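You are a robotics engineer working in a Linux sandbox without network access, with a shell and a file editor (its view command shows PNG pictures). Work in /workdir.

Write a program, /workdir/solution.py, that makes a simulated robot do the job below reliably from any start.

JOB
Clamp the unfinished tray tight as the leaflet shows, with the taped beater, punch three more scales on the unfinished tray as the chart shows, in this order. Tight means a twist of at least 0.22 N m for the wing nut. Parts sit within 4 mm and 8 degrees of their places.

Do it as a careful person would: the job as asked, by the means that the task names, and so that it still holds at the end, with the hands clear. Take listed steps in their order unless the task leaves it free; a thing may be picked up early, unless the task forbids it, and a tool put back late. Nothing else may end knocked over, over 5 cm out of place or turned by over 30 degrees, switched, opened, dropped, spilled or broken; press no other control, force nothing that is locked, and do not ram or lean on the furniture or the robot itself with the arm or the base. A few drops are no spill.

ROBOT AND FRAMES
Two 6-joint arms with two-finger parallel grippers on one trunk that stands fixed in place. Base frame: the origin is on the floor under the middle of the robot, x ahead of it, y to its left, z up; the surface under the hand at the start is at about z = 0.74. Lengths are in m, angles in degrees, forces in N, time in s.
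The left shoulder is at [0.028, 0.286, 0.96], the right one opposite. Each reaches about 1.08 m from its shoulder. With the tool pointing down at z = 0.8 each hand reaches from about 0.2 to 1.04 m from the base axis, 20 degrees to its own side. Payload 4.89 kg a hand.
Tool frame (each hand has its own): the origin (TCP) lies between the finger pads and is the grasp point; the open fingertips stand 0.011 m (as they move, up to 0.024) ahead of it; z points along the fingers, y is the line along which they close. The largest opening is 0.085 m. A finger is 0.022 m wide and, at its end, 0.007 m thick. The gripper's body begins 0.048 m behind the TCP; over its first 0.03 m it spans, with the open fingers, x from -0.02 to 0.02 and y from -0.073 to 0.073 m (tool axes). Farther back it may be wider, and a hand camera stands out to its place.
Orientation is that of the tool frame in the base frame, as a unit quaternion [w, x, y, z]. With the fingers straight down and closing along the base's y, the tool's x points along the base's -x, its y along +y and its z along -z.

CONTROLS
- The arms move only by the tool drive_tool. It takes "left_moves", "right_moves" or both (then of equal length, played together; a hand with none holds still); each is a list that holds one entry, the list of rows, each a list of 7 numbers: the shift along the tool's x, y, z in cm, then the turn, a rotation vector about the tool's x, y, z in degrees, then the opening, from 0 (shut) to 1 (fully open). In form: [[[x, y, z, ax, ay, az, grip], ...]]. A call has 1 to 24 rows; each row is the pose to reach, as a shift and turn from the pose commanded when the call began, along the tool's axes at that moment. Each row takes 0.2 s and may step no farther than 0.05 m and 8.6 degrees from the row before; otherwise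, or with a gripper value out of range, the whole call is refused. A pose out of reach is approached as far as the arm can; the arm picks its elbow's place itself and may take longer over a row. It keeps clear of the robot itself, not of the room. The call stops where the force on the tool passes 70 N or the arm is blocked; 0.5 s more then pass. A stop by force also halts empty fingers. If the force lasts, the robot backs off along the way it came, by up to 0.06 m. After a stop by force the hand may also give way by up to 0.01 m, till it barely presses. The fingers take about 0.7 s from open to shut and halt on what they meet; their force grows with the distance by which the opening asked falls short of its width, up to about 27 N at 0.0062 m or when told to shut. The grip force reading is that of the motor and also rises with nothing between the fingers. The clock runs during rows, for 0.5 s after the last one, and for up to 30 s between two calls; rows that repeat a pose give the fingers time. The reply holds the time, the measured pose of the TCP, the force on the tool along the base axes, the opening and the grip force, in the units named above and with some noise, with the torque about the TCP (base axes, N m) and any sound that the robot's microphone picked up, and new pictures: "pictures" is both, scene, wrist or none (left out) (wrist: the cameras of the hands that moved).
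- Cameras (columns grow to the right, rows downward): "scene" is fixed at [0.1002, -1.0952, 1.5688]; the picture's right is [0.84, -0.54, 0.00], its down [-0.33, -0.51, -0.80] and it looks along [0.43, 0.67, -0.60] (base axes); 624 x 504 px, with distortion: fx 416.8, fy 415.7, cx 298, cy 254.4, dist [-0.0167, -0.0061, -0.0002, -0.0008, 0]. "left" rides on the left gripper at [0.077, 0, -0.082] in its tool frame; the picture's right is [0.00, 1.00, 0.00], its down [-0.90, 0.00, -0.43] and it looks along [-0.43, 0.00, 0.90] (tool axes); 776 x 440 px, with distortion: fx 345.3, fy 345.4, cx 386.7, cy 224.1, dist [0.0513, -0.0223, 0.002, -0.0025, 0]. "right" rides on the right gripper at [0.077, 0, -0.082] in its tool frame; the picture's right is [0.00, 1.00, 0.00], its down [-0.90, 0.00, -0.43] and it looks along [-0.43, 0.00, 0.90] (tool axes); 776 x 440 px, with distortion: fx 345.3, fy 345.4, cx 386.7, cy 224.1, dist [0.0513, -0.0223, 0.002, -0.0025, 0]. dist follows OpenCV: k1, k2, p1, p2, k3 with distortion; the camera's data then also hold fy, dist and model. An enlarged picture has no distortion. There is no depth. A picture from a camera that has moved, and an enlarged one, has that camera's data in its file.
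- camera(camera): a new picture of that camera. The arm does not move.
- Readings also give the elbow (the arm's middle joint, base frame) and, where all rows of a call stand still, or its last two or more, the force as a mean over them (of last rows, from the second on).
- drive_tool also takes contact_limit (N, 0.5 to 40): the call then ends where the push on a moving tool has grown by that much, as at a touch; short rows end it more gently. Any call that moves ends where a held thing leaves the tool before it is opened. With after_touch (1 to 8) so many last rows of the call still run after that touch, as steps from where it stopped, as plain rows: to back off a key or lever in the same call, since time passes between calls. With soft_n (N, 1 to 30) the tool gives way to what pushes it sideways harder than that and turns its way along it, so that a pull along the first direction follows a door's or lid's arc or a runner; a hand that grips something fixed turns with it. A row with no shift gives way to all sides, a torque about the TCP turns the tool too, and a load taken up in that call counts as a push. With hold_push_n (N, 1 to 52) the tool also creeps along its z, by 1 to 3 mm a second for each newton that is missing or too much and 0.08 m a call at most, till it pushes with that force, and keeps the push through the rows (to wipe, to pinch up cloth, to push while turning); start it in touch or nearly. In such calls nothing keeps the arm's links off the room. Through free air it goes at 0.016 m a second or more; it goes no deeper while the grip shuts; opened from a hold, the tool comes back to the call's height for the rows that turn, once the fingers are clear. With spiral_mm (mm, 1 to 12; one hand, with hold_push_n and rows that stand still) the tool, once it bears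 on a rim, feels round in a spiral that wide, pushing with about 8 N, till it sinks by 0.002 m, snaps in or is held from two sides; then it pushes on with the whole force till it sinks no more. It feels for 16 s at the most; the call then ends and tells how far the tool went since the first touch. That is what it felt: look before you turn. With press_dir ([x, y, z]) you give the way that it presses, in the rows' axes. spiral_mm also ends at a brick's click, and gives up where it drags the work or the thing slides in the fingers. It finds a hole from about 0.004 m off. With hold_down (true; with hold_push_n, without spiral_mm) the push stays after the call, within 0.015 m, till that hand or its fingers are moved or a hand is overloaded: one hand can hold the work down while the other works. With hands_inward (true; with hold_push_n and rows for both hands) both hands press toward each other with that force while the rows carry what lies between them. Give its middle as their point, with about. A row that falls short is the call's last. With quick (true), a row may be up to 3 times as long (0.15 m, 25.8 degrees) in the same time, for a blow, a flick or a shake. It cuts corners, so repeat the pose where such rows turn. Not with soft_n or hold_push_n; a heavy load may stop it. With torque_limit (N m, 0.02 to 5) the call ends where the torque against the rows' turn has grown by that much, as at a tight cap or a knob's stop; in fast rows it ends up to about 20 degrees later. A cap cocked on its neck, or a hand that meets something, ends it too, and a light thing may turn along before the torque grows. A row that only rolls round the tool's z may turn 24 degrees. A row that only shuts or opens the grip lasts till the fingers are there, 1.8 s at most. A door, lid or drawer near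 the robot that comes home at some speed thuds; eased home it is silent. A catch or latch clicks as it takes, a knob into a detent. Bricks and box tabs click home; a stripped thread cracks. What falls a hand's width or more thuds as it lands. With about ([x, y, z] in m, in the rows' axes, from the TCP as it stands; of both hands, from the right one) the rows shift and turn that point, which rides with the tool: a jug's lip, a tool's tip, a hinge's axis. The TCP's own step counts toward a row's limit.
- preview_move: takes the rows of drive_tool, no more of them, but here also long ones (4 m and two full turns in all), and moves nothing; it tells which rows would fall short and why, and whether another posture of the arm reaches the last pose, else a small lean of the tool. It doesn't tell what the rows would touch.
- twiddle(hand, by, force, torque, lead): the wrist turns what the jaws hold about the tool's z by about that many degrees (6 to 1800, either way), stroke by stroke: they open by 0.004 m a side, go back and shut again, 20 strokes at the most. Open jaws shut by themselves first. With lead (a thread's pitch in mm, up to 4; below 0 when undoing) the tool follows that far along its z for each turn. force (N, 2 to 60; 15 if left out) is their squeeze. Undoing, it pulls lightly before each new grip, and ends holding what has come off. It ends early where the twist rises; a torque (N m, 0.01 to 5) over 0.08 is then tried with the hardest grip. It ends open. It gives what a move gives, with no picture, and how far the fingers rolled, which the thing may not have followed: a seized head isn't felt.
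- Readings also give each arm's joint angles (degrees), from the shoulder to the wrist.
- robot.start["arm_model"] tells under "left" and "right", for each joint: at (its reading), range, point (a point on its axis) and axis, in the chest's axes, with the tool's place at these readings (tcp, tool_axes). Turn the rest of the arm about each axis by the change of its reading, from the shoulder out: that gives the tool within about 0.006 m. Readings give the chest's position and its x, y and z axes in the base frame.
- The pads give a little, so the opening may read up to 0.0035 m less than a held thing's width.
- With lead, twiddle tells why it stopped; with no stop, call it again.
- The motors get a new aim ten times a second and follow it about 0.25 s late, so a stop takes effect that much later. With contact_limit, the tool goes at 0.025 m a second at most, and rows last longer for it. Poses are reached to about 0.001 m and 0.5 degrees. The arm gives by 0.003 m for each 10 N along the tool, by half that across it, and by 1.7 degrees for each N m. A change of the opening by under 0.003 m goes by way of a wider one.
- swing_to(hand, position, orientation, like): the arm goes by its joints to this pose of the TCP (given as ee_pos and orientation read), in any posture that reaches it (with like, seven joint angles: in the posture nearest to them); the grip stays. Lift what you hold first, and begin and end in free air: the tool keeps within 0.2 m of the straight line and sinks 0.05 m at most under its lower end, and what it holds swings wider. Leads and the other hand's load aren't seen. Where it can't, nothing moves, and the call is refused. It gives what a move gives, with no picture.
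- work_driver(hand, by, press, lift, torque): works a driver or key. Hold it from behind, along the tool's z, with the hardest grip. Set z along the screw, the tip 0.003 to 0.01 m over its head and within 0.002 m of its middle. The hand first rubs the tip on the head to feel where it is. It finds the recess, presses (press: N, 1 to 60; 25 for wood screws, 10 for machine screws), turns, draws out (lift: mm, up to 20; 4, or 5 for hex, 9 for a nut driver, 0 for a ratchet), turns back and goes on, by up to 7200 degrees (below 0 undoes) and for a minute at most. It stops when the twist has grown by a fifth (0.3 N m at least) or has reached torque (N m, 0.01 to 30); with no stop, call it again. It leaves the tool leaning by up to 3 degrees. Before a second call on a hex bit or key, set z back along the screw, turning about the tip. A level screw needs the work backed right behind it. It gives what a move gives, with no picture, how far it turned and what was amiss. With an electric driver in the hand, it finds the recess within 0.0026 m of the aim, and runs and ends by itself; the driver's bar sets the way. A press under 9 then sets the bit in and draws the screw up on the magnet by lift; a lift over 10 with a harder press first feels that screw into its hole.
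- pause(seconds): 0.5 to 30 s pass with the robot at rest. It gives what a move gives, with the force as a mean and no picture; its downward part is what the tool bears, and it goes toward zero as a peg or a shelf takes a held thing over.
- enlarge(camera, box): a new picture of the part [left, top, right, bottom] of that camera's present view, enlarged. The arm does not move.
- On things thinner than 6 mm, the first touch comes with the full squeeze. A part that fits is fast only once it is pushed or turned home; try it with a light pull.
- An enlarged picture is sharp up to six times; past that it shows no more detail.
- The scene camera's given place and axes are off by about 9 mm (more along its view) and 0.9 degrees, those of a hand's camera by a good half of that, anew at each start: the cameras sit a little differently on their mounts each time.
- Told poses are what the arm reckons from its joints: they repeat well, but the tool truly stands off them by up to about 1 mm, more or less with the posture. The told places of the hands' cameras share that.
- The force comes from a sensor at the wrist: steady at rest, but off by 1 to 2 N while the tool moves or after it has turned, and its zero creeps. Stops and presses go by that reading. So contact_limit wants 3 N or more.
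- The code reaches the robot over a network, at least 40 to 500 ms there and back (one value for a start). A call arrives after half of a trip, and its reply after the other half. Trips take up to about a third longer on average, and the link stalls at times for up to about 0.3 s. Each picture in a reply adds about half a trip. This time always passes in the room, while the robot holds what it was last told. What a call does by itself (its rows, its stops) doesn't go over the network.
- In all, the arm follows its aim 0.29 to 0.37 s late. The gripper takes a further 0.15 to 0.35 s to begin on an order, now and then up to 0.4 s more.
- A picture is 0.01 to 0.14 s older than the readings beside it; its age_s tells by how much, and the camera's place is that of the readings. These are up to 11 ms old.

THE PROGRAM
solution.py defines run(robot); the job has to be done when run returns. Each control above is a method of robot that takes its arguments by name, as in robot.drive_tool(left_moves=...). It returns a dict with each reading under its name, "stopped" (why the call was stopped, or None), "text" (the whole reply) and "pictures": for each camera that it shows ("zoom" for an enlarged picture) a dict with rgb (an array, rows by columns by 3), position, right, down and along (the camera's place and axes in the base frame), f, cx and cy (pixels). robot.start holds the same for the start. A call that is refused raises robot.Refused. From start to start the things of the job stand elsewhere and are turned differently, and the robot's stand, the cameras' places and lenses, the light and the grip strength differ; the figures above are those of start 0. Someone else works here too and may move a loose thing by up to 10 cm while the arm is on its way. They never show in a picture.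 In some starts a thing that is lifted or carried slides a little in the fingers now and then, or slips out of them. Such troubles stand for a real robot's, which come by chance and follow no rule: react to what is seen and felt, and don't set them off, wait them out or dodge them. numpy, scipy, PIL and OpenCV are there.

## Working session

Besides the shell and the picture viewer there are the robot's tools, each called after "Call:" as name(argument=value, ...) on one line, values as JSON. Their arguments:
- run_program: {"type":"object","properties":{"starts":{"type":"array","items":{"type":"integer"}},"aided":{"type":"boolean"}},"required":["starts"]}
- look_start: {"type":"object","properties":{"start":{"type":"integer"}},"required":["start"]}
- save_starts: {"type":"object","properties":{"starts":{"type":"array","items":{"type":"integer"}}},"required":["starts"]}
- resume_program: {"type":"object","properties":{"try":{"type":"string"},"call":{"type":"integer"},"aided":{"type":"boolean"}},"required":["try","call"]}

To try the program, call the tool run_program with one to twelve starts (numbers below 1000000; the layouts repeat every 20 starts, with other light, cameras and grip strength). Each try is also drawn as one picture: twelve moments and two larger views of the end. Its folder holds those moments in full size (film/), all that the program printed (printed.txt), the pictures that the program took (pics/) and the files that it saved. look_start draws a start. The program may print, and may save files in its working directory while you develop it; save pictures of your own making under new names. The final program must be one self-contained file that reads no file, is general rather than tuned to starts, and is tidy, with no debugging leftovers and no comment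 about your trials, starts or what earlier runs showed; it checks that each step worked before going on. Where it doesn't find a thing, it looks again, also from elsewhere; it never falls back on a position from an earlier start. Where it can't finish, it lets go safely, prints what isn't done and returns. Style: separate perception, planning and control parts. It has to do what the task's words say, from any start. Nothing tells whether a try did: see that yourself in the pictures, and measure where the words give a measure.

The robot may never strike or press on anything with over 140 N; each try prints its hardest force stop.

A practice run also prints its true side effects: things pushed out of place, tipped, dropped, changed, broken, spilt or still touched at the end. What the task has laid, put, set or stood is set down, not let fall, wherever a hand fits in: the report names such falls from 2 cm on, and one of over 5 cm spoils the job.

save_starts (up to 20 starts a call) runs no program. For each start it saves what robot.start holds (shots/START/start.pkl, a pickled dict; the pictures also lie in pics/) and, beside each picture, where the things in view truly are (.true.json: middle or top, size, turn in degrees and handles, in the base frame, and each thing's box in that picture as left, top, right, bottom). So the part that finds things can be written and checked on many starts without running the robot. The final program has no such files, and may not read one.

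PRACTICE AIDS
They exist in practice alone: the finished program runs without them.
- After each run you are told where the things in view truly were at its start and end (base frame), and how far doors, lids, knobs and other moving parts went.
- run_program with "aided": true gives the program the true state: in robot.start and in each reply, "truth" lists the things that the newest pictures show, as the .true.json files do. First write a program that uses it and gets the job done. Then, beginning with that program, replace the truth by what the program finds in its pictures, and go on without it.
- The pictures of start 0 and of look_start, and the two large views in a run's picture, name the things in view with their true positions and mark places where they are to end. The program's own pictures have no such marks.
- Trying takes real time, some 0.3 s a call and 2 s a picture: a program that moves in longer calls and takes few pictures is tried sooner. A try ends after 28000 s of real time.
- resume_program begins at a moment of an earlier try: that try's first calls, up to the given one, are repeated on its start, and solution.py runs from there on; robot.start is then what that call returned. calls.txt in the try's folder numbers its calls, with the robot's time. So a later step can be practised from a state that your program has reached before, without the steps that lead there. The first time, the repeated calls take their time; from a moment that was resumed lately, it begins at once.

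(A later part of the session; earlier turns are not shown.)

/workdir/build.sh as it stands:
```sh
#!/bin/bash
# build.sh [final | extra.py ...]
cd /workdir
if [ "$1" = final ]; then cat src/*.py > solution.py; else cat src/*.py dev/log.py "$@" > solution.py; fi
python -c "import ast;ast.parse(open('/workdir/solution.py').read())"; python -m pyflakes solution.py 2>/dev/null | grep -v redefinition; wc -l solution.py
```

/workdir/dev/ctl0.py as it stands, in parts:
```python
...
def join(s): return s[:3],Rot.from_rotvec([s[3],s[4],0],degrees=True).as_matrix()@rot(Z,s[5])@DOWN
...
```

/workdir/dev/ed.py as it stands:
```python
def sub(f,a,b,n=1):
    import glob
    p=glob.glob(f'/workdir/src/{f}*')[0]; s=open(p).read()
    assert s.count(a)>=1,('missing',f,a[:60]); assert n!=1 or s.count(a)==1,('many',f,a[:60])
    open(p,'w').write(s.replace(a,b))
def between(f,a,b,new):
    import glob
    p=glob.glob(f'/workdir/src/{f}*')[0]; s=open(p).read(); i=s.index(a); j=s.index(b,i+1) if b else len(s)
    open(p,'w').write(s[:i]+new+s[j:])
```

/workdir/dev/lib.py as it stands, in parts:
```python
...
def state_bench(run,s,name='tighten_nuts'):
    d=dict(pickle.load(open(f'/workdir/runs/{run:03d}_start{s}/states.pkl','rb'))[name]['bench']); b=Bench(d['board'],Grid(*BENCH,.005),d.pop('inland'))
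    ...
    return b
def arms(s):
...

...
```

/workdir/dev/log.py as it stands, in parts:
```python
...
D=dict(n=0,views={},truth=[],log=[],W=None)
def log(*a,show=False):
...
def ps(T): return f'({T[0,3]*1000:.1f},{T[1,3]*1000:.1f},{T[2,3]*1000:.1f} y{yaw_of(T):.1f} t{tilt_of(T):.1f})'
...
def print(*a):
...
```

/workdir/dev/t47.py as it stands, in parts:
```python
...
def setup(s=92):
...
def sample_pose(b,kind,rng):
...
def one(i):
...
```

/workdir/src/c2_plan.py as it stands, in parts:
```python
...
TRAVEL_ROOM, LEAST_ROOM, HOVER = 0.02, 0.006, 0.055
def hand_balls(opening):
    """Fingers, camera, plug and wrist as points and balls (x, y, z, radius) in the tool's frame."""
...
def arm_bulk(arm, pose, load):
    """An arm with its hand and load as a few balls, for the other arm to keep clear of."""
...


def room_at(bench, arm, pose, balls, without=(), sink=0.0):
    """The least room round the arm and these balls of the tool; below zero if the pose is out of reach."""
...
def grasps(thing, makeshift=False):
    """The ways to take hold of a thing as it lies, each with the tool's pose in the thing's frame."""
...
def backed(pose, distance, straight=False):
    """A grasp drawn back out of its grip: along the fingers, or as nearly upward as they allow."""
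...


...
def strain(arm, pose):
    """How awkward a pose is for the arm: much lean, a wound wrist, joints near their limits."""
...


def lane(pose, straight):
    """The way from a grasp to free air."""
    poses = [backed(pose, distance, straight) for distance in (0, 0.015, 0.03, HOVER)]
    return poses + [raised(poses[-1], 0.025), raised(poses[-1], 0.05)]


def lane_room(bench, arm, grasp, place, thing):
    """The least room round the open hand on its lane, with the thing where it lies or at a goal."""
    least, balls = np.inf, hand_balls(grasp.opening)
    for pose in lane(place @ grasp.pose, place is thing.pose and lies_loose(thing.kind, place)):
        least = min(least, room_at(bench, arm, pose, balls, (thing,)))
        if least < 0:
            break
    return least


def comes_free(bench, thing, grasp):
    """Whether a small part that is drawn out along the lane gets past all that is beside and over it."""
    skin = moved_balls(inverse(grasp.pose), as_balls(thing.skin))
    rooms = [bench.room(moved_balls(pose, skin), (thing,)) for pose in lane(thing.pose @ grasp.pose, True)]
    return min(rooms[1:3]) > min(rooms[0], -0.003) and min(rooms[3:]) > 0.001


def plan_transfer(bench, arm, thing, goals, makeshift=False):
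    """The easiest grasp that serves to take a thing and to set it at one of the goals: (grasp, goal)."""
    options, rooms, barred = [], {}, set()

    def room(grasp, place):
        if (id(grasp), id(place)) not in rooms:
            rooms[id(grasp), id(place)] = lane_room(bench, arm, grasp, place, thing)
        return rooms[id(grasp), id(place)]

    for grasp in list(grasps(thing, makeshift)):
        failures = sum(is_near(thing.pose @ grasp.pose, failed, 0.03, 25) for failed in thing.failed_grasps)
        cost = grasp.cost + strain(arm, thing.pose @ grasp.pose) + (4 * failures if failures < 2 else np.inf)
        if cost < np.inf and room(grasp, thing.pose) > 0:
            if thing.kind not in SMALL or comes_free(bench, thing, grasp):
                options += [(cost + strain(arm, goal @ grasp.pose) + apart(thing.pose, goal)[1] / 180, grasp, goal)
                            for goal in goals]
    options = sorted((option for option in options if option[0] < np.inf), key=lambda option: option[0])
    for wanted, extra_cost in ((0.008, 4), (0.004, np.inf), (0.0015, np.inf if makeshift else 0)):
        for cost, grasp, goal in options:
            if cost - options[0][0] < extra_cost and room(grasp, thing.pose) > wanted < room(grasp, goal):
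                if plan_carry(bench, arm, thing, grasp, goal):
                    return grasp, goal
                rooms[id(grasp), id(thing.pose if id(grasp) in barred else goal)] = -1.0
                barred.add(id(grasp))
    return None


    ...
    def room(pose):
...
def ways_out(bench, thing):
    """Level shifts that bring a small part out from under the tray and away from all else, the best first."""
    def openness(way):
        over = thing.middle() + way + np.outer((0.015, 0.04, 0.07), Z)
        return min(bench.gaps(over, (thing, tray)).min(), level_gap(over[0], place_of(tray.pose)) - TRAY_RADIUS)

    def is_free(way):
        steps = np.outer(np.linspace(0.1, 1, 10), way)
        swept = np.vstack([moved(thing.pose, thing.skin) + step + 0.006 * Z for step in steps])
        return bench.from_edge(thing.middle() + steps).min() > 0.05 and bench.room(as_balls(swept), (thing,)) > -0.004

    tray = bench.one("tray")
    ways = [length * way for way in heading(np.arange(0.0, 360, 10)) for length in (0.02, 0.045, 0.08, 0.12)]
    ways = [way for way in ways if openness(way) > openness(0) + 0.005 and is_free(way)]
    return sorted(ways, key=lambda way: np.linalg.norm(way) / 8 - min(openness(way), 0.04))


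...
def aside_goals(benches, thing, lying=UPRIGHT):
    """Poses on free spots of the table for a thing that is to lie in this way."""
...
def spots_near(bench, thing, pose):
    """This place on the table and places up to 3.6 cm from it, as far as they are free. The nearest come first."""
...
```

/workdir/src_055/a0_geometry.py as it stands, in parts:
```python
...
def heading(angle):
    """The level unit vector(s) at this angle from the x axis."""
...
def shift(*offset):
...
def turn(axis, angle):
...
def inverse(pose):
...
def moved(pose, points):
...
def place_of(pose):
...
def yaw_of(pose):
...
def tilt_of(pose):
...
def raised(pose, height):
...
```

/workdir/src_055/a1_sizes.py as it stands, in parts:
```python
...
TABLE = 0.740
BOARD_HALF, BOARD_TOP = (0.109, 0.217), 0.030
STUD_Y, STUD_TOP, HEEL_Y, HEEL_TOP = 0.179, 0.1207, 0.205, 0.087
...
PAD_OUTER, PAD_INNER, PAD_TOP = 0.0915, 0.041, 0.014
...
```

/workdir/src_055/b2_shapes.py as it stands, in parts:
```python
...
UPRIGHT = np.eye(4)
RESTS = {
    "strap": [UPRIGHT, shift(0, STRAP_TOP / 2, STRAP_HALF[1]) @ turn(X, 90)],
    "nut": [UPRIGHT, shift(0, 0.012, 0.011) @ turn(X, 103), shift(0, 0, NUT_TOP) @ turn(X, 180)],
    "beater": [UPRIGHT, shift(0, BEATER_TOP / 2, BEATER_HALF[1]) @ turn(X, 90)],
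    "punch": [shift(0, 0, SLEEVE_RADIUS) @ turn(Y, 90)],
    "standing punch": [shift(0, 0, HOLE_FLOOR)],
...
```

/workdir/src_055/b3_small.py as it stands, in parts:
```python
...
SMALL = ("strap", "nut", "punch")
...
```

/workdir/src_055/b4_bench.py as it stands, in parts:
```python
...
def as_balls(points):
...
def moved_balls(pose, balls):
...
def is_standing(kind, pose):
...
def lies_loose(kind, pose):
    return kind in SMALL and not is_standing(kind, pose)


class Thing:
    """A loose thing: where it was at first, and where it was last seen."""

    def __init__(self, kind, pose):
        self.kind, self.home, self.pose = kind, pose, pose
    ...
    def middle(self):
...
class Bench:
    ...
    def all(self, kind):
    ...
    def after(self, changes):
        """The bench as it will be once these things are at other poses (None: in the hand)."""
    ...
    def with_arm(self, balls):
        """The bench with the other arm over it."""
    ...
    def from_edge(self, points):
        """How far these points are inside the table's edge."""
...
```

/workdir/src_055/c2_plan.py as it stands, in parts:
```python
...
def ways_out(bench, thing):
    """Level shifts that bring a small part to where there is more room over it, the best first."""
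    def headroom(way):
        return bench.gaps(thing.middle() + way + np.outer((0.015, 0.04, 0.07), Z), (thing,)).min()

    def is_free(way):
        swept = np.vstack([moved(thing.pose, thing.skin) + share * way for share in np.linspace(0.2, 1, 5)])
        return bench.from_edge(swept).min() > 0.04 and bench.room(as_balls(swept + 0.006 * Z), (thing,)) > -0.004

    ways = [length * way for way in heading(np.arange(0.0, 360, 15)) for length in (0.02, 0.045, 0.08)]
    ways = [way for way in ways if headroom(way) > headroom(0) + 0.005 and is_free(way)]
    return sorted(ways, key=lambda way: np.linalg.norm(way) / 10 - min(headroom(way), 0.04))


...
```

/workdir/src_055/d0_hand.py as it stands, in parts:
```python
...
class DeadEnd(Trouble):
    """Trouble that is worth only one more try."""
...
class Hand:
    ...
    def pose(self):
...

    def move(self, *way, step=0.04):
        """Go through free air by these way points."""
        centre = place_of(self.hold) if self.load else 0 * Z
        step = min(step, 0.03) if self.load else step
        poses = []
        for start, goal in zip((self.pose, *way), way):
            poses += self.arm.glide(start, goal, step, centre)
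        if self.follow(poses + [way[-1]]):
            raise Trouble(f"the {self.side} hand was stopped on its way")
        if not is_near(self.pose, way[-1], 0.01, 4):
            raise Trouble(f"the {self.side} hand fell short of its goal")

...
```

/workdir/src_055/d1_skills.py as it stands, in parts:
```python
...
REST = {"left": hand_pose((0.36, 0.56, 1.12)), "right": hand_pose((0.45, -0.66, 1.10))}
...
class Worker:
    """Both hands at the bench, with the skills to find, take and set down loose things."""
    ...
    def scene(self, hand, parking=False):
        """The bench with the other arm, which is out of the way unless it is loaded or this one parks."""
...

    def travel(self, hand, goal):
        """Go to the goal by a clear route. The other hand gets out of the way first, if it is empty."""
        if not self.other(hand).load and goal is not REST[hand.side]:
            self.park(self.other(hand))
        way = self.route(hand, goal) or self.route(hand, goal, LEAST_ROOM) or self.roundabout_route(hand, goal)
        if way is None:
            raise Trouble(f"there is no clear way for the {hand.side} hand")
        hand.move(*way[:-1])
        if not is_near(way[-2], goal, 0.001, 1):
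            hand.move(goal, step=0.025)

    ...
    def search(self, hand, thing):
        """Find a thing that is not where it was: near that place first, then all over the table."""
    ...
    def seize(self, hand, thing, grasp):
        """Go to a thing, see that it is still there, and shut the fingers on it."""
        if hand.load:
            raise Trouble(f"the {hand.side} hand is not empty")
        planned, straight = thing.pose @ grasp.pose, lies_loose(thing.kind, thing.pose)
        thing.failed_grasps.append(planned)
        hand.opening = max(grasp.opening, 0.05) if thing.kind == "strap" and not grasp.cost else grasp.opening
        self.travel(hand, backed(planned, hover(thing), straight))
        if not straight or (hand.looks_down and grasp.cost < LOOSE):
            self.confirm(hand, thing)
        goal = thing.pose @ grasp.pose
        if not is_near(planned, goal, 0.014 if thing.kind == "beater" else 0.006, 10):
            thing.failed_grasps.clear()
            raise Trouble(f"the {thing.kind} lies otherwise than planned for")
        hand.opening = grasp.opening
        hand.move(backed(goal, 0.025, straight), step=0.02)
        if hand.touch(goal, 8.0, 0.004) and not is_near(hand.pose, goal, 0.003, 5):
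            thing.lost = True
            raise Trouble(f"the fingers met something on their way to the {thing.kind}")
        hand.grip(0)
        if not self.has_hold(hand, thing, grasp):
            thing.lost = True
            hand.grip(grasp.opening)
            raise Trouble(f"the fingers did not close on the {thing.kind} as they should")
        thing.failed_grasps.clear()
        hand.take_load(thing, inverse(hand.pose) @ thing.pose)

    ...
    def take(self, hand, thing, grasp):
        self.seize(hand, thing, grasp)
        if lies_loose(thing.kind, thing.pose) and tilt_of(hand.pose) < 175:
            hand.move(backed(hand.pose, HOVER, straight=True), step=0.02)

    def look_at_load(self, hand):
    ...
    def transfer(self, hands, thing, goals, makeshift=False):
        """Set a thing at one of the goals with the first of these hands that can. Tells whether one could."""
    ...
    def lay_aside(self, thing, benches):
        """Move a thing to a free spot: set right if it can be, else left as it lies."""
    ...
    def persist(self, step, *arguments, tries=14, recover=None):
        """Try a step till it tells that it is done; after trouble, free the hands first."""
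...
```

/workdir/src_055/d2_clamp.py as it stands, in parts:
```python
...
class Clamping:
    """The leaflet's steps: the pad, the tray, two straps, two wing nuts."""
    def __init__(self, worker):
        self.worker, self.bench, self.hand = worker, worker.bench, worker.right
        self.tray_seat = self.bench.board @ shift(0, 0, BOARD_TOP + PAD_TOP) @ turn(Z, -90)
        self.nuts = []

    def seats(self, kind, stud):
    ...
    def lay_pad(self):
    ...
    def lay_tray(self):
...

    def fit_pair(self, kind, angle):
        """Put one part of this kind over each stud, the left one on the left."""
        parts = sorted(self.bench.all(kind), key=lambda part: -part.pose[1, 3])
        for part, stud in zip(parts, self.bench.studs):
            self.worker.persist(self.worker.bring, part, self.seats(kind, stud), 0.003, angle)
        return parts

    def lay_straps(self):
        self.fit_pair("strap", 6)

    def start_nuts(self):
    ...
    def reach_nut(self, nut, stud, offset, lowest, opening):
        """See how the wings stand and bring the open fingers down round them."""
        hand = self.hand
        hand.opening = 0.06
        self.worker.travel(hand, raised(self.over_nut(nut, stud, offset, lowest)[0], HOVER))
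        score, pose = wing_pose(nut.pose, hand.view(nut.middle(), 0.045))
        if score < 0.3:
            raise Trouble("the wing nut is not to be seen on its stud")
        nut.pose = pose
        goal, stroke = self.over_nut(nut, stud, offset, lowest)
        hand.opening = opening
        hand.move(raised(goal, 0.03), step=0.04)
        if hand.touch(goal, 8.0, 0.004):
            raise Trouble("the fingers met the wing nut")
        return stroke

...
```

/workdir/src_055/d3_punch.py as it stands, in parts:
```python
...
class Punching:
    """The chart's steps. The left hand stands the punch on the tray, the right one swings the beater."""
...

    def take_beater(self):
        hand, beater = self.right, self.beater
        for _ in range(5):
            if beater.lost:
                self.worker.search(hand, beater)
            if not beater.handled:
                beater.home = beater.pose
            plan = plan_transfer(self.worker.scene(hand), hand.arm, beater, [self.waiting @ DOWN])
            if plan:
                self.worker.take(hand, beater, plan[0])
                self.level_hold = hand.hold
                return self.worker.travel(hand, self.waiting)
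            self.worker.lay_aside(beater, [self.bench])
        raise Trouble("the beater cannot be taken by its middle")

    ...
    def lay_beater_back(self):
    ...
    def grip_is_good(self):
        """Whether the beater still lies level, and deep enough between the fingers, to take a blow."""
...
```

```bash
cd /workdir/dev; export OMP_NUM_THREADS=1; cat > t62.py <<'E'
from lib import *
b=state_bench(48,84,'lay_tray'); L,R=arms(84)
th=max(b.all('strap'),key=lambda t:t.pose[1,3])
th.pose=shift(.316,-.177,TABLE)@turn(Z,126)
for A,O,side in((R,L,'left'),(L,R,'right')):
    s=b.with_arm(arm_bulk(O,REST[side],None))
    for g in grasps(th,True):
        p=th.pose@g.pose
        if strain(A,p)<np.inf:
            B=hand_balls(g.opening); r=room_at(s,A,p,B,(th,))
            if r>0: print(side,g.cost,round(g.opening,3),p[:3,2].round(2),[round(1000*room_at(s,A,q,B,(th,)),1) for q in lane(p,True)],[round(1000*room_at(s,A,backed(p,d,True),B,(th,)),1) for d in (.08,.11,.14)],comes_free(s,th,g))
E
python t62.py; sed -n 120,140p ../src/b5_read.py
```

```text
left 15 0.042 [ 0.62 -0.62 -0.47] [1.3, 10.8, 15.4, np.float64(14.0), -8.7, -1.1] [np.float64(1.8), np.float64(5.9), np.float64(20.0)] False
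left 15 0.057 [ 0.66 -0.38 -0.64] [1.3, 7.7, 6.2, 10.7, -6.9, 18.9] [13.7, np.float64(33.0), np.float64(35.1)] False
left 15 0.057 [ 0.76 -0.44 -0.47] [3.5, 15.3, np.float64(15.2), np.float64(-3.7), 2.5, 9.1] [np.float64(-8.5), np.float64(5.6), np.float64(15.0)] False
left 15 0.068 [ 0.74 -0.2  -0.64] [8.7, 16.5, np.float64(13.6), np.float64(12.3), 4.5, 28.7] [23.8, np.float64(31.6), np.float64(36.2)] False
left 15 0.068 [ 0.85 -0.23 -0.47] [11.3, np.float64(20.1), np.float64(7.3), np.float64(-14.0), np.float64(4.3), 21.3] [np.float64(-9.0), np.float64(5.1), np.float64(13.8)] False
right 15 0.057 [ 0.66 -0.38 -0.64] [1.3, 7.7, 6.2, 10.7, -6.9, 18.9] [13.7, np.float64(33.0), np.float64(35.1)] False
right 15 0.068 [ 0.74 -0.2  -0.64] [8.7, 16.5, np.float64(13.6), np.float64(12.3), 4.5, 28.5] [23.8, np.float64(31.6), np.float64(36.2)] False
right 15 0.076 [ 0.77 -0.   -0.64] [18.0, 22.8, np.float64(15.1), np.float64(11.6), 12.6, 4.4] [15.1, 1.6, -3.4] False
right 15 0.076 [ 0.88 -0.   -0.47] [22.8, np.float64(21.9), np.float64(8.7), np.float64(-13.4), np.float64(3.8), 9.5] [np.float64(-9.5), np.float64(4.6), np.float64(14.3)] False
right 15 0.078 [ 0.85  0.23 -0.47] [1.5, 1.7, 3.5, np.float64(-12.7), -8.8, -19.4] [np.float64(-9.7), -1.4, -10.6] False
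    return level if level[0] > score - 0.03 else (score, pose)


def recheck(bench, thing, view):
    """The same from a hand close over it. One that leans far sees too flatly to measure anew."""
    kind, pose = thing.kind, thing.pose
    if kind == "tray":
        return 1.6 * settle_tray(pose, [view])[0], pose
    if lies_loose(kind, pose):
        views = masked_views(bench, thing, [view], bench.over_tray(thing.middle()))
        poses = [fit(SHAPES[kind], pose, views, reaches) for reaches in (SHARP, COARSE + FINE)]
        score, seen = ranked(zip(np.add(crispness(kind, poses, views), (0.04, 0)), poses))[0]
    else:
        score, seen = refit(kind, pose, [view])
    return score, pose if tilt_of(view.pose) < 125 and is_near(seen, pose, 0.005, 10) else seen


def examine(bench, thing, guess, views):
    """From close views, how a thing lies at a guessed place: level in one of its ways, or leaning."""
    kind, middle, size = thing.kind, landmark(thing.kind, guess), max(BULKS[thing.kind]) + 0.04
    if not views:
```

```bash
cd /workdir/dev; export OMP_NUM_THREADS=1; cat > t63.py <<'E'
from t47 import *
def lane2(pose,draw):
    poses=[backed(pose,d,True) for d in (0,.015,.03,.055,.085,.115) if d<=draw]
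    return poses+[raised(poses[-1],h) for h in (.012,.025,.037,.05)]
def free2(bench,thing,grasp,draw):
    skin = moved_balls(inverse(grasp.pose), as_balls(thing.skin))
    rooms = [bench.room(moved_balls(pose, skin), (thing,)) for pose in lane2(thing.pose @ grasp.pose, draw)]
    return min(rooms[1:3]) > min(rooms[0], -0.003) and min(rooms[3:]) > 0.001
def chain(i):
    rng=np.random.default_rng(i); b,L,R=setup((92,83,89)[i%3]); kind=SMALL[i//3%3]; th,th.pose,k=sample_pose(b,kind,rng); o=f'{i} {kind} {(th.middle()-place_of(b.board)).round(3)}'
    if kind=='punch': b.one('beater').held=True
    n=[0,0,0,0]
    for A,O,side in((R,L,'left'),(L,R,'right')):
        s=b.with_arm(arm_bulk(O,REST[side],None))
        for g in grasps(th,True):
            p=th.pose@g.pose; B=hand_balls(g.opening)
            if room_at(s,A,p,B,(th,))>.0015 and strain(A,p)<np.inf:
                n[0]+=1
                ok={d:all(room_at(s,A,q,B,(th,))>.0015 for q in lane2(p,d)) for d in (.055,.085,.115)}
                fr={d:ok[d] and free2(s,th,g,d) for d in ok}
                n[1]+=fr[.055]; n[2]+=ok[.055] and any(fr.values()); n[3]+=any(fr.values())
    return o+f' {n}'
with Pool(2) as P:
    I=[r[0] for r in pickle.load(open('mc.pkl','rb')) if r[4]=='none']; print(len(I),len(pickle.load(open('mc.pkl','rb'))))
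    for o in P.imap(chain,I): print(o,flush=True)
E
timeout 100 python t63.py
```

```text
26 184
2 strap [0.076 0.119 0.036] [0, 0, 0, 0]
12 nut [-0.039 -0.14   0.038] [0, 0, 0, 0]
15 punch [0.171 0.2   0.007] [0, 0, 0, 0]
16 punch [0.153 0.075 0.007] [0, 0, 0, 0]
22 nut [-0.031 -0.156  0.043] [0, 0, 0, 0]
24 punch [0.201 0.199 0.007] [0, 0, 0, 0]
26 punch [ 0.15  -0.004  0.007] [11, 0, 6, 8]
33 punch [0.163 0.064 0.007] [133, 0, 1, 1]
40 nut [0.136 0.101 0.013] [9, 0, 0, 0]
42 punch [ 0.151 -0.023  0.007] [7, 0, 0, 0]
45 strap [0.035 0.145 0.036] [0, 0, 0, 0]
52 punch [ 0.142 -0.002  0.007] [0, 0, 0, 0]
53 punch [0.031 0.166 0.037] [0, 0, 0, 0]
55 strap [0.027 0.132 0.036] [0, 0, 0, 0]
78 punch [0.101 0.118 0.037] [0, 0, 0, 0]
103 nut [-0.056 -0.143  0.038] [0, 0, 0, 0]
104 nut [0.186 0.1   0.008] [0, 0, 0, 0]
105 punch [0.176 0.258 0.007] [475, 459, 459, 459]
109 strap [0.05  0.178 0.036] [1, 1, 1, 1]
121 nut [ 0.091 -0.105  0.038] [0, 0, 0, 0]
132 punch [0.03  0.206 0.037] [0, 0, 0, 0]
141 punch [0.143 0.126 0.007] [0, 0, 0, 0]
151 punch [0.169 0.23  0.007] [26, 26, 26, 26]
161 punch [0.123 0.164 0.007] [0, 0, 0, 0]
168 punch [0.167 0.057 0.007] [87, 0, 0, 0]
170 punch [0.16  0.007 0.007] [74, 0, 6, 10]
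```

```bash
cd /workdir/dev; export OMP_NUM_THREADS=1; python - <<'E'
from ed import *
sub('c2','heading(np.arange(0.0, 360, 10)) for length in (0.02, 0.045, 0.08, 0.12)]','heading(np.arange(0.0, 360, 15)) for length in (0.02, 0.045, 0.08)]')
sub('c2','''        steps = np.outer(np.linspace(0.1, 1, 10), way)
        swept = np.vstack([moved(thing.pose, thing.skin) + step + 0.006 * Z for step in steps])
        return bench.from_edge(thing.middle() + steps).min() > 0.05 and bench.room(as_balls(swept), (thing,)) > -0.004
''','''        steps = np.outer(np.linspace(0.2, 1, 5), way)
        swept = as_balls(np.vstack([moved(thing.pose, thing.skin) + step + 0.006 * Z for step in steps]))
        return bench.from_edge(thing.middle() + steps).min() > 0.05 and bench.room(swept, (thing,)) > -0.004
''')
between('c2','def lane(','def lane_room','''def lane(pose, straight, length=HOVER):
    """The way from a grasp to free air."""
    poses = [backed(pose, distance, straight) for distance in (0, 0.015, *np.arange(0.03, length + 0.001, 0.025))]
    return poses + [raised(poses[-1], 0.025), raised(poses[-1], 0.05)]


''')
between('c2','def comes_free','def plan_transfer','''def draw_length(bench, arm, thing, grasp):
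    """How far a loose part has to be drawn along the fingers to get past all that is beside and over it."""
    skin, hand = moved_balls(inverse(grasp.pose), as_balls(thing.skin)), hand_balls(grasp.width)
    for length in HOVER + 0.025 * np.arange(3):
        poses = lane(thing.pose @ grasp.pose, True, length)
        rooms = [bench.room(moved_balls(pose, skin), (thing,)) for pose in poses]
        if min(rooms[1:3]) > min(rooms[0], -0.003) and min(rooms[3:]) > 0.001:
            if all(room_at(bench, arm, pose, hand, (thing,)) > 0.003 for pose in poses[4:] if length > HOVER):
                return length
    return np.inf


''')
sub('c2','''    options, rooms, barred = [], {}, set()
''','''    options, rooms, barred, longest = [], {}, set(), 2 * HOVER if makeshift else HOVER
''')
sub('c2','if thing.kind not in SMALL or comes_free(bench, thing, grasp):','if not lies_loose(thing.kind, thing.pose) or draw_length(bench, arm, thing, grasp) <= longest:')
sub('b4','''    return kind in SMALL and not is_standing(kind, pose)
''','''    return kind in SMALL and not is_standing(kind, pose)


def lies_low(kind, pose):
    """Whether this is a loose part that is not up on a stud, so that it may have to be drawn out aslant."""
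    return lies_loose(kind, pose) and pose[2, 3] < TABLE + HEEL_TOP - 0.005
''')
sub('c2','lies_loose','lies_low',2)
sub('d1','''        self.seize(hand, thing, grasp)
        if lies_loose(thing.kind, thing.pose) and tilt_of(hand.pose) < 175:
            hand.move(backed(hand.pose, HOVER, straight=True), step=0.02)
''','''        """Seize a thing; a small one that is taken aslant is drawn out along the fingers."""
        aslant = lies_low(thing.kind, thing.pose) and tilt_of(thing.pose @ grasp.pose) < 175
        length = aslant and draw_length(self.scene(hand), hand.arm, thing, grasp)
        self.seize(hand, thing, grasp)
        if aslant:
            hand.move(backed(hand.pose, length, straight=True), step=0.02)
''')
sub('d1','''thing.pose @ grasp.pose, lies_loose(thing.kind, thing.pose)''','''thing.pose @ grasp.pose, lies_low(thing.kind, thing.pose)''')
sub('d2','''        self.nuts = []
''','''        self.fitted, self.nuts = [], []
''')
between('d2','    def fit_pair','    def lay_straps','''    def take_off(self, thing):
        """One try at moving a thing from the clamp to the table."""
        if thing.lost:
            self.worker.search(self.hand, thing)
        if thing.pose[2, 3] > TABLE + BOARD_TOP + 0.01:
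            self.worker.lay_aside(thing, [self.bench])
        return not thing.lost and thing.pose[2, 3] <= TABLE + BOARD_TOP + 0.01

    def clear_under_tray(self):
        """Take all off down to the pad, so as to get at a part that is under the tray, and put it on again."""
        for thing in [fitting[0] for fitting in self.fitted[::-1]] + self.bench.all("tray"):
            self.worker.persist(self.take_off, thing)
        self.lay_pad()
        self.lay_tray()
        for fitting in self.fitted:
            self.worker.persist(self.worker.bring, *fitting)

    def fit_pair(self, kind, angle):
        """Put one part of this kind over each stud, the left one on the left."""
        parts = sorted(self.bench.all(kind), key=lambda part: -part.pose[1, 3])
        for part, stud in zip(parts, self.bench.studs):
            fitting = part, self.seats(kind, stud), 0.003, angle
            try:
                self.worker.persist(self.worker.bring, *fitting)
            except DeadEnd as dead_end:
                print(f"Taking the tray off again: {dead_end}.")
                self.clear_under_tray()
                self.worker.persist(self.worker.bring, *fitting)
            self.fitted.append(fitting)
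        return parts

''')
E
cat > t64.py <<'E'
from t47 import *
def job(s):
    b=state_bench(48,s,'start_nuts'); L,R=arms(s); o=[f'== {s}']
    sc=lambda:b.with_arm(arm_bulk(L,REST['left'],None))
    N=sorted(b.all('nut'),key=lambda t:t.pose[1,3]); S=sorted(b.all('strap'),key=lambda t:t.pose[1,3])
    for th in N+S+b.all('tray'):
        t0=time.time(); G=aside_goals([b],th,RESTS.get(th.kind,[UPRIGHT])[0]); p=plan_transfer(sc(),R,th,G,True)
        o.append(f'{th.kind} {place_of(th.pose)} goals {len(G)} {time.time()-t0:.0f}s '+(f'cost {p[0].cost} lean {180-tilt_of(th.pose@p[0].pose):.0f} -> {place_of(p[1])} {yaw_of(p[1]):.0f}' if p else 'NONE'))
        if p: th.pose=p[1]
    seat=b.board @ shift(0, 0, BOARD_TOP + PAD_TOP) @ turn(Z, -90)
    o.append(f'back {bool(plan_transfer(sc(),R,th,[seat]))} home {place_of(th.home)}')
    return '\n'.join(o)
with Pool(2) as P:
    for o in P.imap(job,[84,83,89,92,86,88]): print(o,flush=True)
E
ls ../runs | grep 048; timeout 200 python t64.py
```

```text
048_start80
048_start81
048_start82
048_start83
048_start84
048_start85
048_start86
048_start87
048_start89
048_start90
048_start91
048_start92
== 84
nut [ 0.4545 -0.3589  0.8465] goals 32 6s cost 0 lean 0 -> [ 0.46 -0.59  0.74] 45
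nut [ 0.4549 -0.0009  0.8455] goals 32 7s cost 0 lean 0 -> [ 0.7  -0.14  0.74] 90
strap [ 0.4546 -0.3573  0.827 ] goals 32 5s cost 0 lean 0 -> [ 0.67 -0.59  0.74] -45
strap [ 0.454  -0.0005  0.827 ] goals 32 5s cost 0 lean 0 -> [ 0.7  -0.29  0.74] 0
tray [ 0.4536 -0.1804  0.784 ] goals 2 1s cost 0 lean 58 -> [ 0.55 -0.8   0.74] -135
back True home [ 0.6485 -0.7302  0.74  ]
== 83
nut [ 0.5554 -0.3587  0.8455] goals 32 8s cost 0 lean 0 -> [ 0.7  -0.56  0.74] 90
nut [ 0.5551 -0.001   0.8455] goals 32 7s cost 0 lean 0 -> [ 0.82 -0.29  0.74] 90
strap [ 0.5557 -0.358   0.827 ] goals 32 5s cost 0 lean 0 -> [ 0.52 -0.65  0.74] -45
strap [ 0.5556 -0.0021  0.827 ] goals 32 5s cost 0 lean 0 -> [ 0.82 -0.14  0.74] -135
tray [ 0.5564 -0.1792  0.784 ] goals 2 1s cost 0 lean 58 -> [ 0.7  -0.83  0.74] -90
back True home [ 0.7486 -0.6691  0.74  ]
== 89
nut [ 0.5549 -0.3083  0.8455] goals 32 5s cost 0 lean 0 -> [ 0.79 -0.35  0.74] 90
nut [0.5549 0.0494 0.8455] goals 32 5s cost 0 lean 0 -> [ 0.79 -0.08  0.74] 90
strap [ 0.5549 -0.3088  0.827 ] goals 32 6s cost 0 lean 0 -> [ 0.58 -0.56  0.74] -45
strap [0.5547 0.0501 0.827 ] goals 32 7s cost 0 lean 0 -> [ 0.79 -0.23  0.74] 180
tray [ 0.5542 -0.1299  0.784 ] goals 2 1s cost 0 lean 58 -> [ 0.67 -0.8   0.74] -90
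back True home [ 0.7957 -0.5556  0.74  ]
== 92
nut [ 0.5561 -0.2587  0.8455] goals 32 5s cost 0 lean 0 -> [ 0.79 -0.26  0.74] -90
nut [0.5555 0.0997 0.8455] goals 32 5s cost 0 lean 0 -> [ 0.82 -0.05  0.74] 135
strap [ 0.5547 -0.2592  0.827 ] goals 32 5s cost 0 lean 0 -> [ 0.52 -0.53  0.74] 135
strap [0.5555 0.0982 0.827 ] goals 32 5s cost 0 lean 0 -> [ 0.73 -0.35  0.74] 0
tray [ 0.5564 -0.0798  0.784 ] goals 4 1s cost 0 lean 58 -> [ 0.67 -0.77  0.74] -90
back True home [ 0.8651 -0.5548  0.74  ]
== 86
nut [ 0.4053 -0.2592  0.8455] goals 32 6s cost 0 lean 0 -> [ 0.61 -0.38  0.74] -90
nut [0.4053 0.099  0.8455] goals 32 6s cost 0 lean 0 -> [ 0.64 -0.05  0.74] -45
strap [ 0.4054 -0.2586  0.827 ] goals 32 5s cost 0 lean 0 -> [ 0.49 -0.5   0.74] 135
strap [0.4062 0.0993 0.827 ] goals 32 6s cost 0 lean 0 -> [ 0.64 -0.17  0.74] 45
tray [ 0.4057 -0.0797  0.784 ] goals 4 1s cost 0 lean 58 -> [ 0.52 -0.77  0.74] -135
back True home [ 0.61  -0.554  0.74 ]
multiprocessing.pool.RemoteTraceback: 
"""
Traceback (most recent call last):
  File "/workdir/dev/t64.py", line 3, in job
    b=state_bench(48,s,'start_nuts'); L,R=arms(s); o=[f'== {s}']
  File "/workdir/dev/lib.py", line 72, in state_bench
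    d=dict(pickle.load(open(f'/workdir/runs/{run:03d}_start{s}/states.pkl','rb'))[name]['bench']); b=Bench(d['board'],Grid(*BENCH,.005),d.pop('inland'))
                       ~~~~^^^^^^^^^^^^^^^^^^^^^^^^^^^^^^^^^^^^^^^^^^^^^^^^^^^^^
FileNotFoundError: [Errno 2] No such file or directory: '/workdir/runs/048_start88/states.pkl'
"""

The above exception was the direct cause of the following exception:

Traceback (most recent call last):
  File "/workdir/dev/t64.py", line 14, in <module>
    for o in P.imap(job,[84,83,89,92,86,88]): print(o,flush=True)
             ~~~~~~^^^^^^^^^^^^^^^^^^^^^^^^^
FileNotFoundError: [Errno 2] No such file or directory: '/workdir/runs/048_start88/states.pkl'
```

```bash
cd /workdir/dev; export OMP_NUM_THREADS=1; python - <<'E'
from ed import *
between('d2','    def take_off','    def fit_pair','''    def take_off(self, part, later):
        """One try at moving a part from the clamp to a spot that is free now and later."""
        if part.lost:
            self.worker.search(self.hand, part)
        if part.pose[2, 3] < self.tray_seat[2, 3]:
            return True
        self.worker.lay_aside(part, [self.bench, later])
        return False

    def clear_under_tray(self):
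        """Take all off down to the pad, so as to get at a part that is under the tray, and put it on again."""
        worker, tray = self.worker, self.bench.one("tray")
        for part, *_ in self.fitted[::-1]:
            worker.persist(self.take_off, part, self.bench.after({tray: tray.home}))
        spots = spots_near(self.bench, tray, tray.home)[:3] + aside_goals([self.bench], tray)
        worker.persist(worker.bring, tray, spots, 0.03, 20)
        self.lay_tray()
        for fitting in self.fitted:
            worker.persist(worker.bring, *fitting)

''')
E
cat > x9.py <<'E'
def experiment(robot):
    w=Worker(robot); D['cap']=800; key=int(round(abs(robot.start['right_ee_pos'][0])*1e4)); rng=np.random.default_rng(key); mode=key%3
    w.persist(look_over,w,tries=3); C=Clamping(w); P=Punching(w); b=w.bench; C.lay_pad(); tray=b.one('tray')
    kind='nut' if mode==0 else 'strap'; part=min(b.all(kind),key=lambda t:t.pose[1,3])
    if mode<2: goals=[b.board@shift(sx*.05,-.135,BOARD_TOP)@turn(Z,y) for sx in (1,-1) for y in (0,30,150,180,210,330)]
    else:
        sx=-1 if b.board[0,3]>.44 else 1; y=rng.uniform(-.03,.03); a=rng.choice([126,60,90,110])
        goals=[b.board@shift(sx*.146,y,0)@turn(Z,a+k) for k in (0,180)]
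    for p in b.all('nut')+b.all('strap'):
        if p is not part: w.persist(C.keep_in_reach,p)
    ok=w.transfer((w.right,),part,goals); log('mode',mode,'placed',ok,ps(inverse(b.board)@part.pose),show=True)
    w.persist(C.seat_tray,tray)
    if mode<2:
        br=w.bring; left=[2]
        def bring(t,*a,**k):
            if t is part and left[0]: left[0]-=1; t.lost=True; raise DeadEnd('forced')
            return br(t,*a,**k)
        w.bring=bring
    C.lay_straps(); log('straps',D['W'].right.readings['time_s'],show=True)
    if mode==0: C.start_nuts(); log('nuts',show=True)
    if mode==2:
        for k in range(3):
            def step():
                P.take_beater(); log('beater good',P.grip_is_good(),show=True); P.lay_beater_back(); return True
            w.persist(step,recover=P.put_tools_down)
    log('DONE',show=True)
E
python - <<'E'
import pickle
for s in range(20):
    st=pickle.load(open(f'/workdir/shots/{s}/start.pkl','rb')); print(s,int(round(abs(st['right_ee_pos'][0])*1e4))%3,end=' | ')
E
cat > t65.py <<'E'
from lib import *
b=state_bench(48,84,'lay_tray'); L,R=arms(84)
th=max(b.all('strap'),key=lambda t:t.pose[1,3])
th.pose=shift(.316,-.177,TABLE)@turn(Z,126); s=b.with_arm(arm_bulk(L,REST['left'],None))
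p=plan_transfer(s,R,th,aside_goals([b],th,RESTS['strap'][0]),True); print(p and (p[0].cost,draw_length(s,R,th,p[0])))
tray=b.one('tray'); tray.pose=tray.home; print(len(spots_near(b,tray,tray.home)))
for kind in('nut','strap'):
    th=min(b.all(kind),key=lambda t:t.pose[1,3])
    for goals in ([b.board@shift(sx*.05,-.135,BOARD_TOP)@turn(Z,y) for sx in (1,-1) for y in (0,30,150,180,210,330)],*[[b.board@shift(-.146,0,0)@turn(Z,a+k) for k in (0,180)] for a in (126,60,90)]):
        print(kind,bool(plan_transfer(s,R,th,goals)))
E
timeout 100 python t65.py; cd ..; ./build.sh dev/x9.py
```

```text
0 1 | 1 2 | 2 1 | 3 0 | 4 2 | 5 2 | 6 2 | 7 2 | 8 1 | 9 0 | 10 2 | 11 1 | 12 2 | 13 2 | 14 0 | 15 1 | 16 1 | 17 1 | 18 0 | 19 2 | (15, np.float64(0.08))
31
nut True
nut False
nut False
nut False
strap True
strap False
strap False
strap False
2900 solution.py
```

```bash
cd /workdir/dev; export OMP_NUM_THREADS=1; python - <<'E'
from ed import *
sub('d0','def move(self, *way, step=0.04):','def move(self, *way, step=None):')
sub('d0','step = min(step, 0.03) if self.load else step','step = step or (0.03 if self.load else 0.04)')
sub('d1','def travel(self, hand, goal):','def travel(self, hand, goal, step=None):')
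sub('d1','hand.move(*way[:-1])','hand.move(*way[:-1], step=step)')
sub('d2','hand.move(raised(goal, 0.03), step=0.04)','hand.move(raised(goal, 0.03))')
sub('d3','return self.worker.travel(hand, self.waiting)','return self.worker.travel(hand, self.waiting, step=0.045)')
sub('d3','''    def take_beater(self):
''','''    def take_beater(self):
        """Take the beater by its middle and bring it briskly away from the table's edge."""
''')
E
sed -i 's/w.transfer((w.right,),part,goals)/w.transfer((w.right,w.left),part,goals,True)/; s/sx\*.146,y,0/sx*.149,y,0/' x9.py
sed -i 's/plan_transfer(s,R,th,goals)))/plan_transfer(s,R,th,goals,True)))/; s/-.146/-.149/; /^p=plan/d' t65.py; timeout 100 python t65.py; cd ..; ./build.sh dev/x9.py
```

```text
31
nut True
nut False
nut True
nut True
strap True
strap True
strap True
strap True
2901 solution.py
```

```bash
cd /workdir; ls runs | tail -5; tail -32 solution.py | head -8
```

```text
055_start307
055_start308
055_start309
055_start310
055_start311
    r=_cw(v,s); log(' cut',D['n'],f'{r*1000:.2f}'); D['views'][D['n']].setdefault('extra',dict(cut=s)); return r
patch(Punching,'strike',lambda r,p,s:log('strike',D['n'],r or ''))
patch(Punching,'take_tools',lambda r,p:checkpoint('tools%d'%D['n']))
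_rs=read_spin
def read_spin(p,v):
    r=_rs(p,v); log(' spin',D['n'],r); D['views'][D['n']]['extra']=dict(spin=r); return r
def experiment(robot):
    w=Worker(robot); D['cap']=800; key=int(round(abs(robot.start['right_ee_pos'][0])*1e4)); rng=np.random.default_rng(key); mode=key%3
```

Call:
run_program(starts=[3,9,14,0,8,4,5,12])

```text
start 3: the program ran to its end; ended at 808 s after 294 calls; force stops 0; side effects: none; picture: runs/056_start3/film.png
truly, at the start (base frame, m): ring pad middle [0.781, -0.31, 0.747], turned 35.0 degrees; unfinished tray middle [0.745, -0.667, 0.761], turned 164.0 degrees; clamp strap middle [0.495, -0.48, 0.746], turned 20.0 degrees; clamp strap middle [0.399, -0.279, 0.746], turned 11.0 degrees; wing nut middle [0.397, -0.091, 0.753], turned 86.0 degrees; wing nut middle [0.411, -0.418, 0.753], turned 104.0 degrees; taped beater middle [0.663, 0.093, 0.755], turned -4.0 degrees; orange punch middle [0.739, -0.02, 0.796], turned 0.0 degrees
truly, at the end (base frame, m): 
 169.0 mode 0 placed True (48.8,-136.2,30.0 y-29.2 t0.0)
288 the strap slipped out of the fingers.
 447.0 straps 447.0
480 forced.
Taking the tray off again: forced.
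563 the strap slipped out of the fingers.
 807.9 ABORT
 807.9 end calls 294 cpu 220

start 9: the program ran to its end; ended at 802 s after 309 calls; force stops 0; side effects: none; picture: runs/056_start9/film.png
truly, at the start (base frame, m): ring pad middle [0.772, -0.169, 0.747], turned 14.0 degrees; unfinished tray middle [0.792, -0.557, 0.761], turned -144.0 degrees; clamp strap middle [0.518, -0.408, 0.746], turned 141.0 degrees; clamp strap middle [0.425, -0.388, 0.746], turned 179.0 degrees; wing nut middle [0.393, -0.144, 0.753], turned -111.0 degrees; wing nut middle [0.379, -0.334, 0.753], turned 161.0 degrees; taped beater middle [0.644, 0.138, 0.755], turned 168.0 degrees; orange punch middle [0.739, 0.03, 0.796], turned 0.0 degrees
truly, at the end (base frame, m): ring pad middle [0.555, -0.13, 0.777], turned 14.0 degrees; unfinished tray middle [0.555, -0.131, 0.805], turned -91.0 degrees; clamp strap middle [0.556, -0.308, 0.832], turned 90.0 degrees; clamp strap middle [0.555, 0.048, 0.832], turned -90.0 degrees; wing nut middle [0.555, 0.049, 0.858], turned -60.0 degrees; wing nut middle [0.61, -0.469, 0.753], turned 90.0 degrees; taped beater middle [0.644, 0.138, 0.755], turned 168.0 degrees
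truly, parts that move: light switch rocker turns from -7 (shut) to 7 (open) degrees: 7 at the start, 7 to 7 on the way, 7 at the end
 196.6 mode 0 placed True (50.0,-134.8,30.0 y150.0 t0.0)
 350.6 straps 350.6
382 forced.
Taking the tray off again: forced.
 801.4 ABORT
 801.4 end calls 309 cpu 108

start 14: the program ran to its end; ended at 759 s after 327 calls; force stops 0; side effects: none; picture: runs/056_start14/film.png
truly, at the start (base frame, m): ring pad middle [0.68, -0.271, 0.747], turned -95.0 degrees; unfinished tray middle [0.677, -0.66, 0.761], turned 170.0 degrees; clamp strap middle [0.291, -0.046, 0.746], turned -162.0 degrees; clamp strap middle [0.307, -0.41, 0.746], turned 107.0 degrees; wing nut middle [0.304, -0.218, 0.753], turned 148.0 degrees; wing nut middle [0.288, -0.32, 0.753], turned 14.0 degrees; taped beater middle [0.515, 0.104, 0.755], turned -7.0 degrees; orange punch middle [0.639, -0.02, 0.796], turned 0.0 degrees
truly, at the end (base frame, m): ring pad middle [0.455, -0.18, 0.777], turned -96.0 degrees; unfinished tray middle [0.454, -0.179, 0.805], turned -89.0 degrees; clamp strap middle [0.455, 0.0, 0.832], turned -90.0 degrees; clamp strap middle [0.455, -0.359, 0.832], turned 91.0 degrees; wing nut middle [0.455, -0.359, 0.858], turned 90.0 degrees; wing nut middle [0.455, -0.001, 0.858], turned 120.0 degrees; taped beater middle [0.515, 0.104, 0.755], turned -7.0 degrees; orange punch middle [0.639, -0.02, 0.796], turned 0.0 degrees
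truly, parts that move: light switch rocker turns from -7 (shut) to 7 (open) degrees: 7 at the start, 7 to 7 on the way, 7 at the end
 193.6 mode 0 placed True (50.3,-134.5,30.0 y179.6 t0.0)
 327.4 straps 327.4
327 forced.
Taking the tray off again: forced.
659 the nut slipped out of the fingers.
 759.4 nuts
 759.4 DONE
 759.4 end calls 327 cpu 117

start 0: the program ran to its end; ended at 494 s after 206 calls; force stops 0; side effects: none; picture: runs/056_start0/film.png
truly, at the start (base frame, m): ring pad middle [0.689, -0.206, 0.747], turned -168.0 degrees; unfinished tray middle [0.705, -0.603, 0.761], turned 170.0 degrees; clamp strap middle [0.312, -0.109, 0.746], turned 55.0 degrees; clamp strap middle [0.43, -0.456, 0.746], turned -36.0 degrees; wing nut middle [0.288, -0.004, 0.753], turned -156.0 degrees; wing nut middle [0.29, -0.404, 0.753], turned -140.0 degrees; taped beater middle [0.53, 0.134, 0.755], turned -3.0 degrees; orange punch middle [0.639, 0.03, 0.796], turned 0.0 degrees
truly, at the end (base frame, m): ring pad middle [0.456, -0.13, 0.777], turned -168.0 degrees; unfinished tray middle [0.455, -0.131, 0.805], turned -91.0 degrees; clamp strap middle [0.456, -0.308, 0.832], turned -90.0 degrees; clamp strap middle [0.455, 0.049, 0.832], turned 90.0 degrees; wing nut middle [0.288, -0.004, 0.753], turned -156.0 degrees; wing nut middle [0.29, -0.404, 0.753], turned -140.0 degrees; taped beater middle [0.53, 0.134, 0.755], turned -3.0 degrees; orange punch middle [0.639, 0.03, 0.796], turned 0.0 degrees
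 163.6 mode 1 placed True (49.9,-134.9,30.0 y179.9 t0.0)
243 forced.
Taking the tray off again: forced.
 494.4 straps 494.4
 494.4 DONE
 494.4 end calls 206 cpu 82

start 8: the program ran to its end; ended at 534 s after 206 calls; force stops 0; side effects: none; picture: runs/056_start8/film.png
truly, at the start (base frame, m): ring pad middle [0.694, -0.155, 0.747], turned -172.0 degrees; unfinished tray middle [0.729, -0.612, 0.761], turned -92.0 degrees; clamp strap middle [0.304, -0.046, 0.746], turned -41.0 degrees; clamp strap middle [0.349, -0.402, 0.746], turned -36.0 degrees; wing nut middle [0.294, 0.052, 0.753], turned 45.0 degrees; wing nut middle [0.454, -0.404, 0.753], turned 147.0 degrees; taped beater middle [0.524, 0.15, 0.755], turned -8.0 degrees; orange punch middle [0.639, 0.03, 0.796], turned 0.0 degrees; clamping leaflet middle [0.914, -0.184, 0.873], turned -90.0 degrees
truly, at the end (base frame, m): ring pad middle [0.454, -0.13, 0.777], turned -171.0 degrees; unfinished tray middle [0.454, -0.13, 0.805], turned -93.0 degrees; clamp strap middle [0.455, -0.308, 0.832], turned -90.0 degrees; wing nut middle [0.294, 0.052, 0.753], turned 45.0 degrees; wing nut middle [0.454, -0.404, 0.753], turned 147.0 degrees; taped beater middle [0.524, 0.15, 0.755], turned -8.0 degrees; orange punch middle [0.639, 0.03, 0.796], turned 0.0 degrees
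 185.2 mode 1 placed True (50.7,-135.4,30.0 y-180.0 t0.0)
266 forced.
Taking the tray off again: forced.
 533.9 straps 533.9
 533.9 DONE
 533.9 end calls 206 cpu 84

start 4: the program ran to its end; ended at 142 s after 54 calls; force stops 0; side effects: none; picture: runs/056_start4/film.png
truly, at the start (base frame, m): ring pad middle [0.689, -0.284, 0.747], turned -87.0 degrees; unfinished tray middle [0.648, -0.727, 0.761], turned -83.0 degrees; clamp strap middle [0.296, -0.08, 0.746], turned 115.0 degrees; clamp strap middle [0.307, -0.179, 0.746], turned -76.0 degrees; wing nut middle [0.269, 0.073, 0.753], turned -85.0 degrees; wing nut middle [0.435, -0.464, 0.753], turned 100.0 degrees; taped beater middle [0.493, 0.098, 0.755], turned 5.0 degrees; orange punch middle [0.639, -0.02, 0.796], turned 0.0 degrees
truly, at the end (base frame, m): ring pad middle [0.455, -0.18, 0.777], turned -87.0 degrees; unfinished tray middle [0.648, -0.727, 0.761], turned -83.0 degrees; clamp strap middle [0.296, -0.08, 0.746], turned 115.0 degrees; clamp strap middle [0.304, -0.166, 0.746], turned -65.0 degrees; wing nut middle [0.269, 0.073, 0.753], turned -85.0 degrees; wing nut middle [0.435, -0.464, 0.753], turned 100.0 degrees; taped beater middle [0.493, 0.098, 0.755], turned 5.0 degrees; orange punch middle [0.639, -0.02, 0.796], turned 0.0 degrees
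EXC check_load Trouble('the strap slipped out of the fingers')
 141.6 end calls 54 cpu 36

start 5: the program ran to its end; ended at 159 s after 68 calls; force stops 0; side effects: none; picture: runs/056_start5/film.png
truly, at the start (base frame, m): ring pad middle [0.72, -0.182, 0.747], turned 137.0 degrees; unfinished tray middle [0.747, -0.68, 0.761], turned -122.0 degrees; clamp strap middle [0.351, -0.114, 0.746], turned 168.0 degrees; clamp strap middle [0.349, -0.346, 0.746], turned -88.0 degrees; wing nut middle [0.339, 0.009, 0.753], turned 149.0 degrees; wing nut middle [0.393, -0.466, 0.753], turned -131.0 degrees; taped beater middle [0.577, 0.122, 0.755], turned 2.0 degrees; orange punch middle [0.689, -0.02, 0.796], turned 0.0 degrees
truly, at the end (base frame, m): ring pad middle [0.506, -0.18, 0.777], turned 138.0 degrees; unfinished tray middle [0.747, -0.68, 0.761], turned -122.0 degrees; clamp strap middle [0.46, -0.62, 0.746], turned 135.0 degrees; clamp strap middle [0.334, -0.209, 0.746], turned -113.0 degrees; wing nut middle [0.339, 0.009, 0.753], turned 149.0 degrees; wing nut middle [0.393, -0.466, 0.753], turned -131.0 degrees; taped beater middle [0.577, 0.122, 0.755], turned 2.0 degrees; orange punch middle [0.689, -0.02, 0.796], turned 0.0 degrees
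EXC check_load Trouble('the strap slipped out of the fingers')
 159.3 end calls 68 cpu 37

start 12: the program ran to its end; ended at 804 s after 296 calls; force stops 0; side effects: none; picture: runs/056_start12/film.png
truly, at the start (base frame, m): ring pad middle [0.794, -0.092, 0.747], turned -71.0 degrees; unfinished tray middle [0.866, -0.556, 0.761], turned -145.0 degrees; clamp strap middle [0.409, -0.212, 0.746], turned 165.0 degrees; clamp strap middle [0.407, -0.107, 0.746], turned 129.0 degrees; wing nut middle [0.406, 0.024, 0.753], turned 84.0 degrees; wing nut middle [0.391, -0.301, 0.753], turned -14.0 degrees; taped beater middle [0.663, 0.21, 0.755], turned 1.0 degrees; orange punch middle [0.739, 0.08, 0.796], turned 0.0 degrees
truly, at the end (base frame, m): ring pad middle [0.556, -0.08, 0.777], turned -68.0 degrees; unfinished tray middle [0.555, -0.08, 0.805], turned -90.0 degrees; clamp strap middle [0.554, 0.099, 0.832], turned -90.0 degrees; clamp strap middle [0.555, -0.258, 0.832], turned 90.0 degrees; wing nut middle [0.487, -0.409, 0.753], turned 90.0 degrees; wing nut middle [0.391, -0.301, 0.753], turned -14.0 degrees; taped beater middle [0.648, -0.034, 0.901], turned -6.0 degrees; orange punch middle [0.739, 0.08, 0.796], turned 0.0 degrees; clamping leaflet middle [1.031, -0.069, 0.873], turned -90.0 degrees
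151 the nut slipped out of the fingers.
 302.6 mode 2 placed True (-147.5,6.8,0.0 y126.0 t0.0)
509 the strap slipped out of the fingers.
 635.9 straps 635.9
 659.9 beater good True
 701.3 beater good True
 741.9 beater good True
747 the beater slipped out of the fingers.
 797.8 beater good True
 804.0 ABORT
 804.0 end calls 296 cpu 136
```

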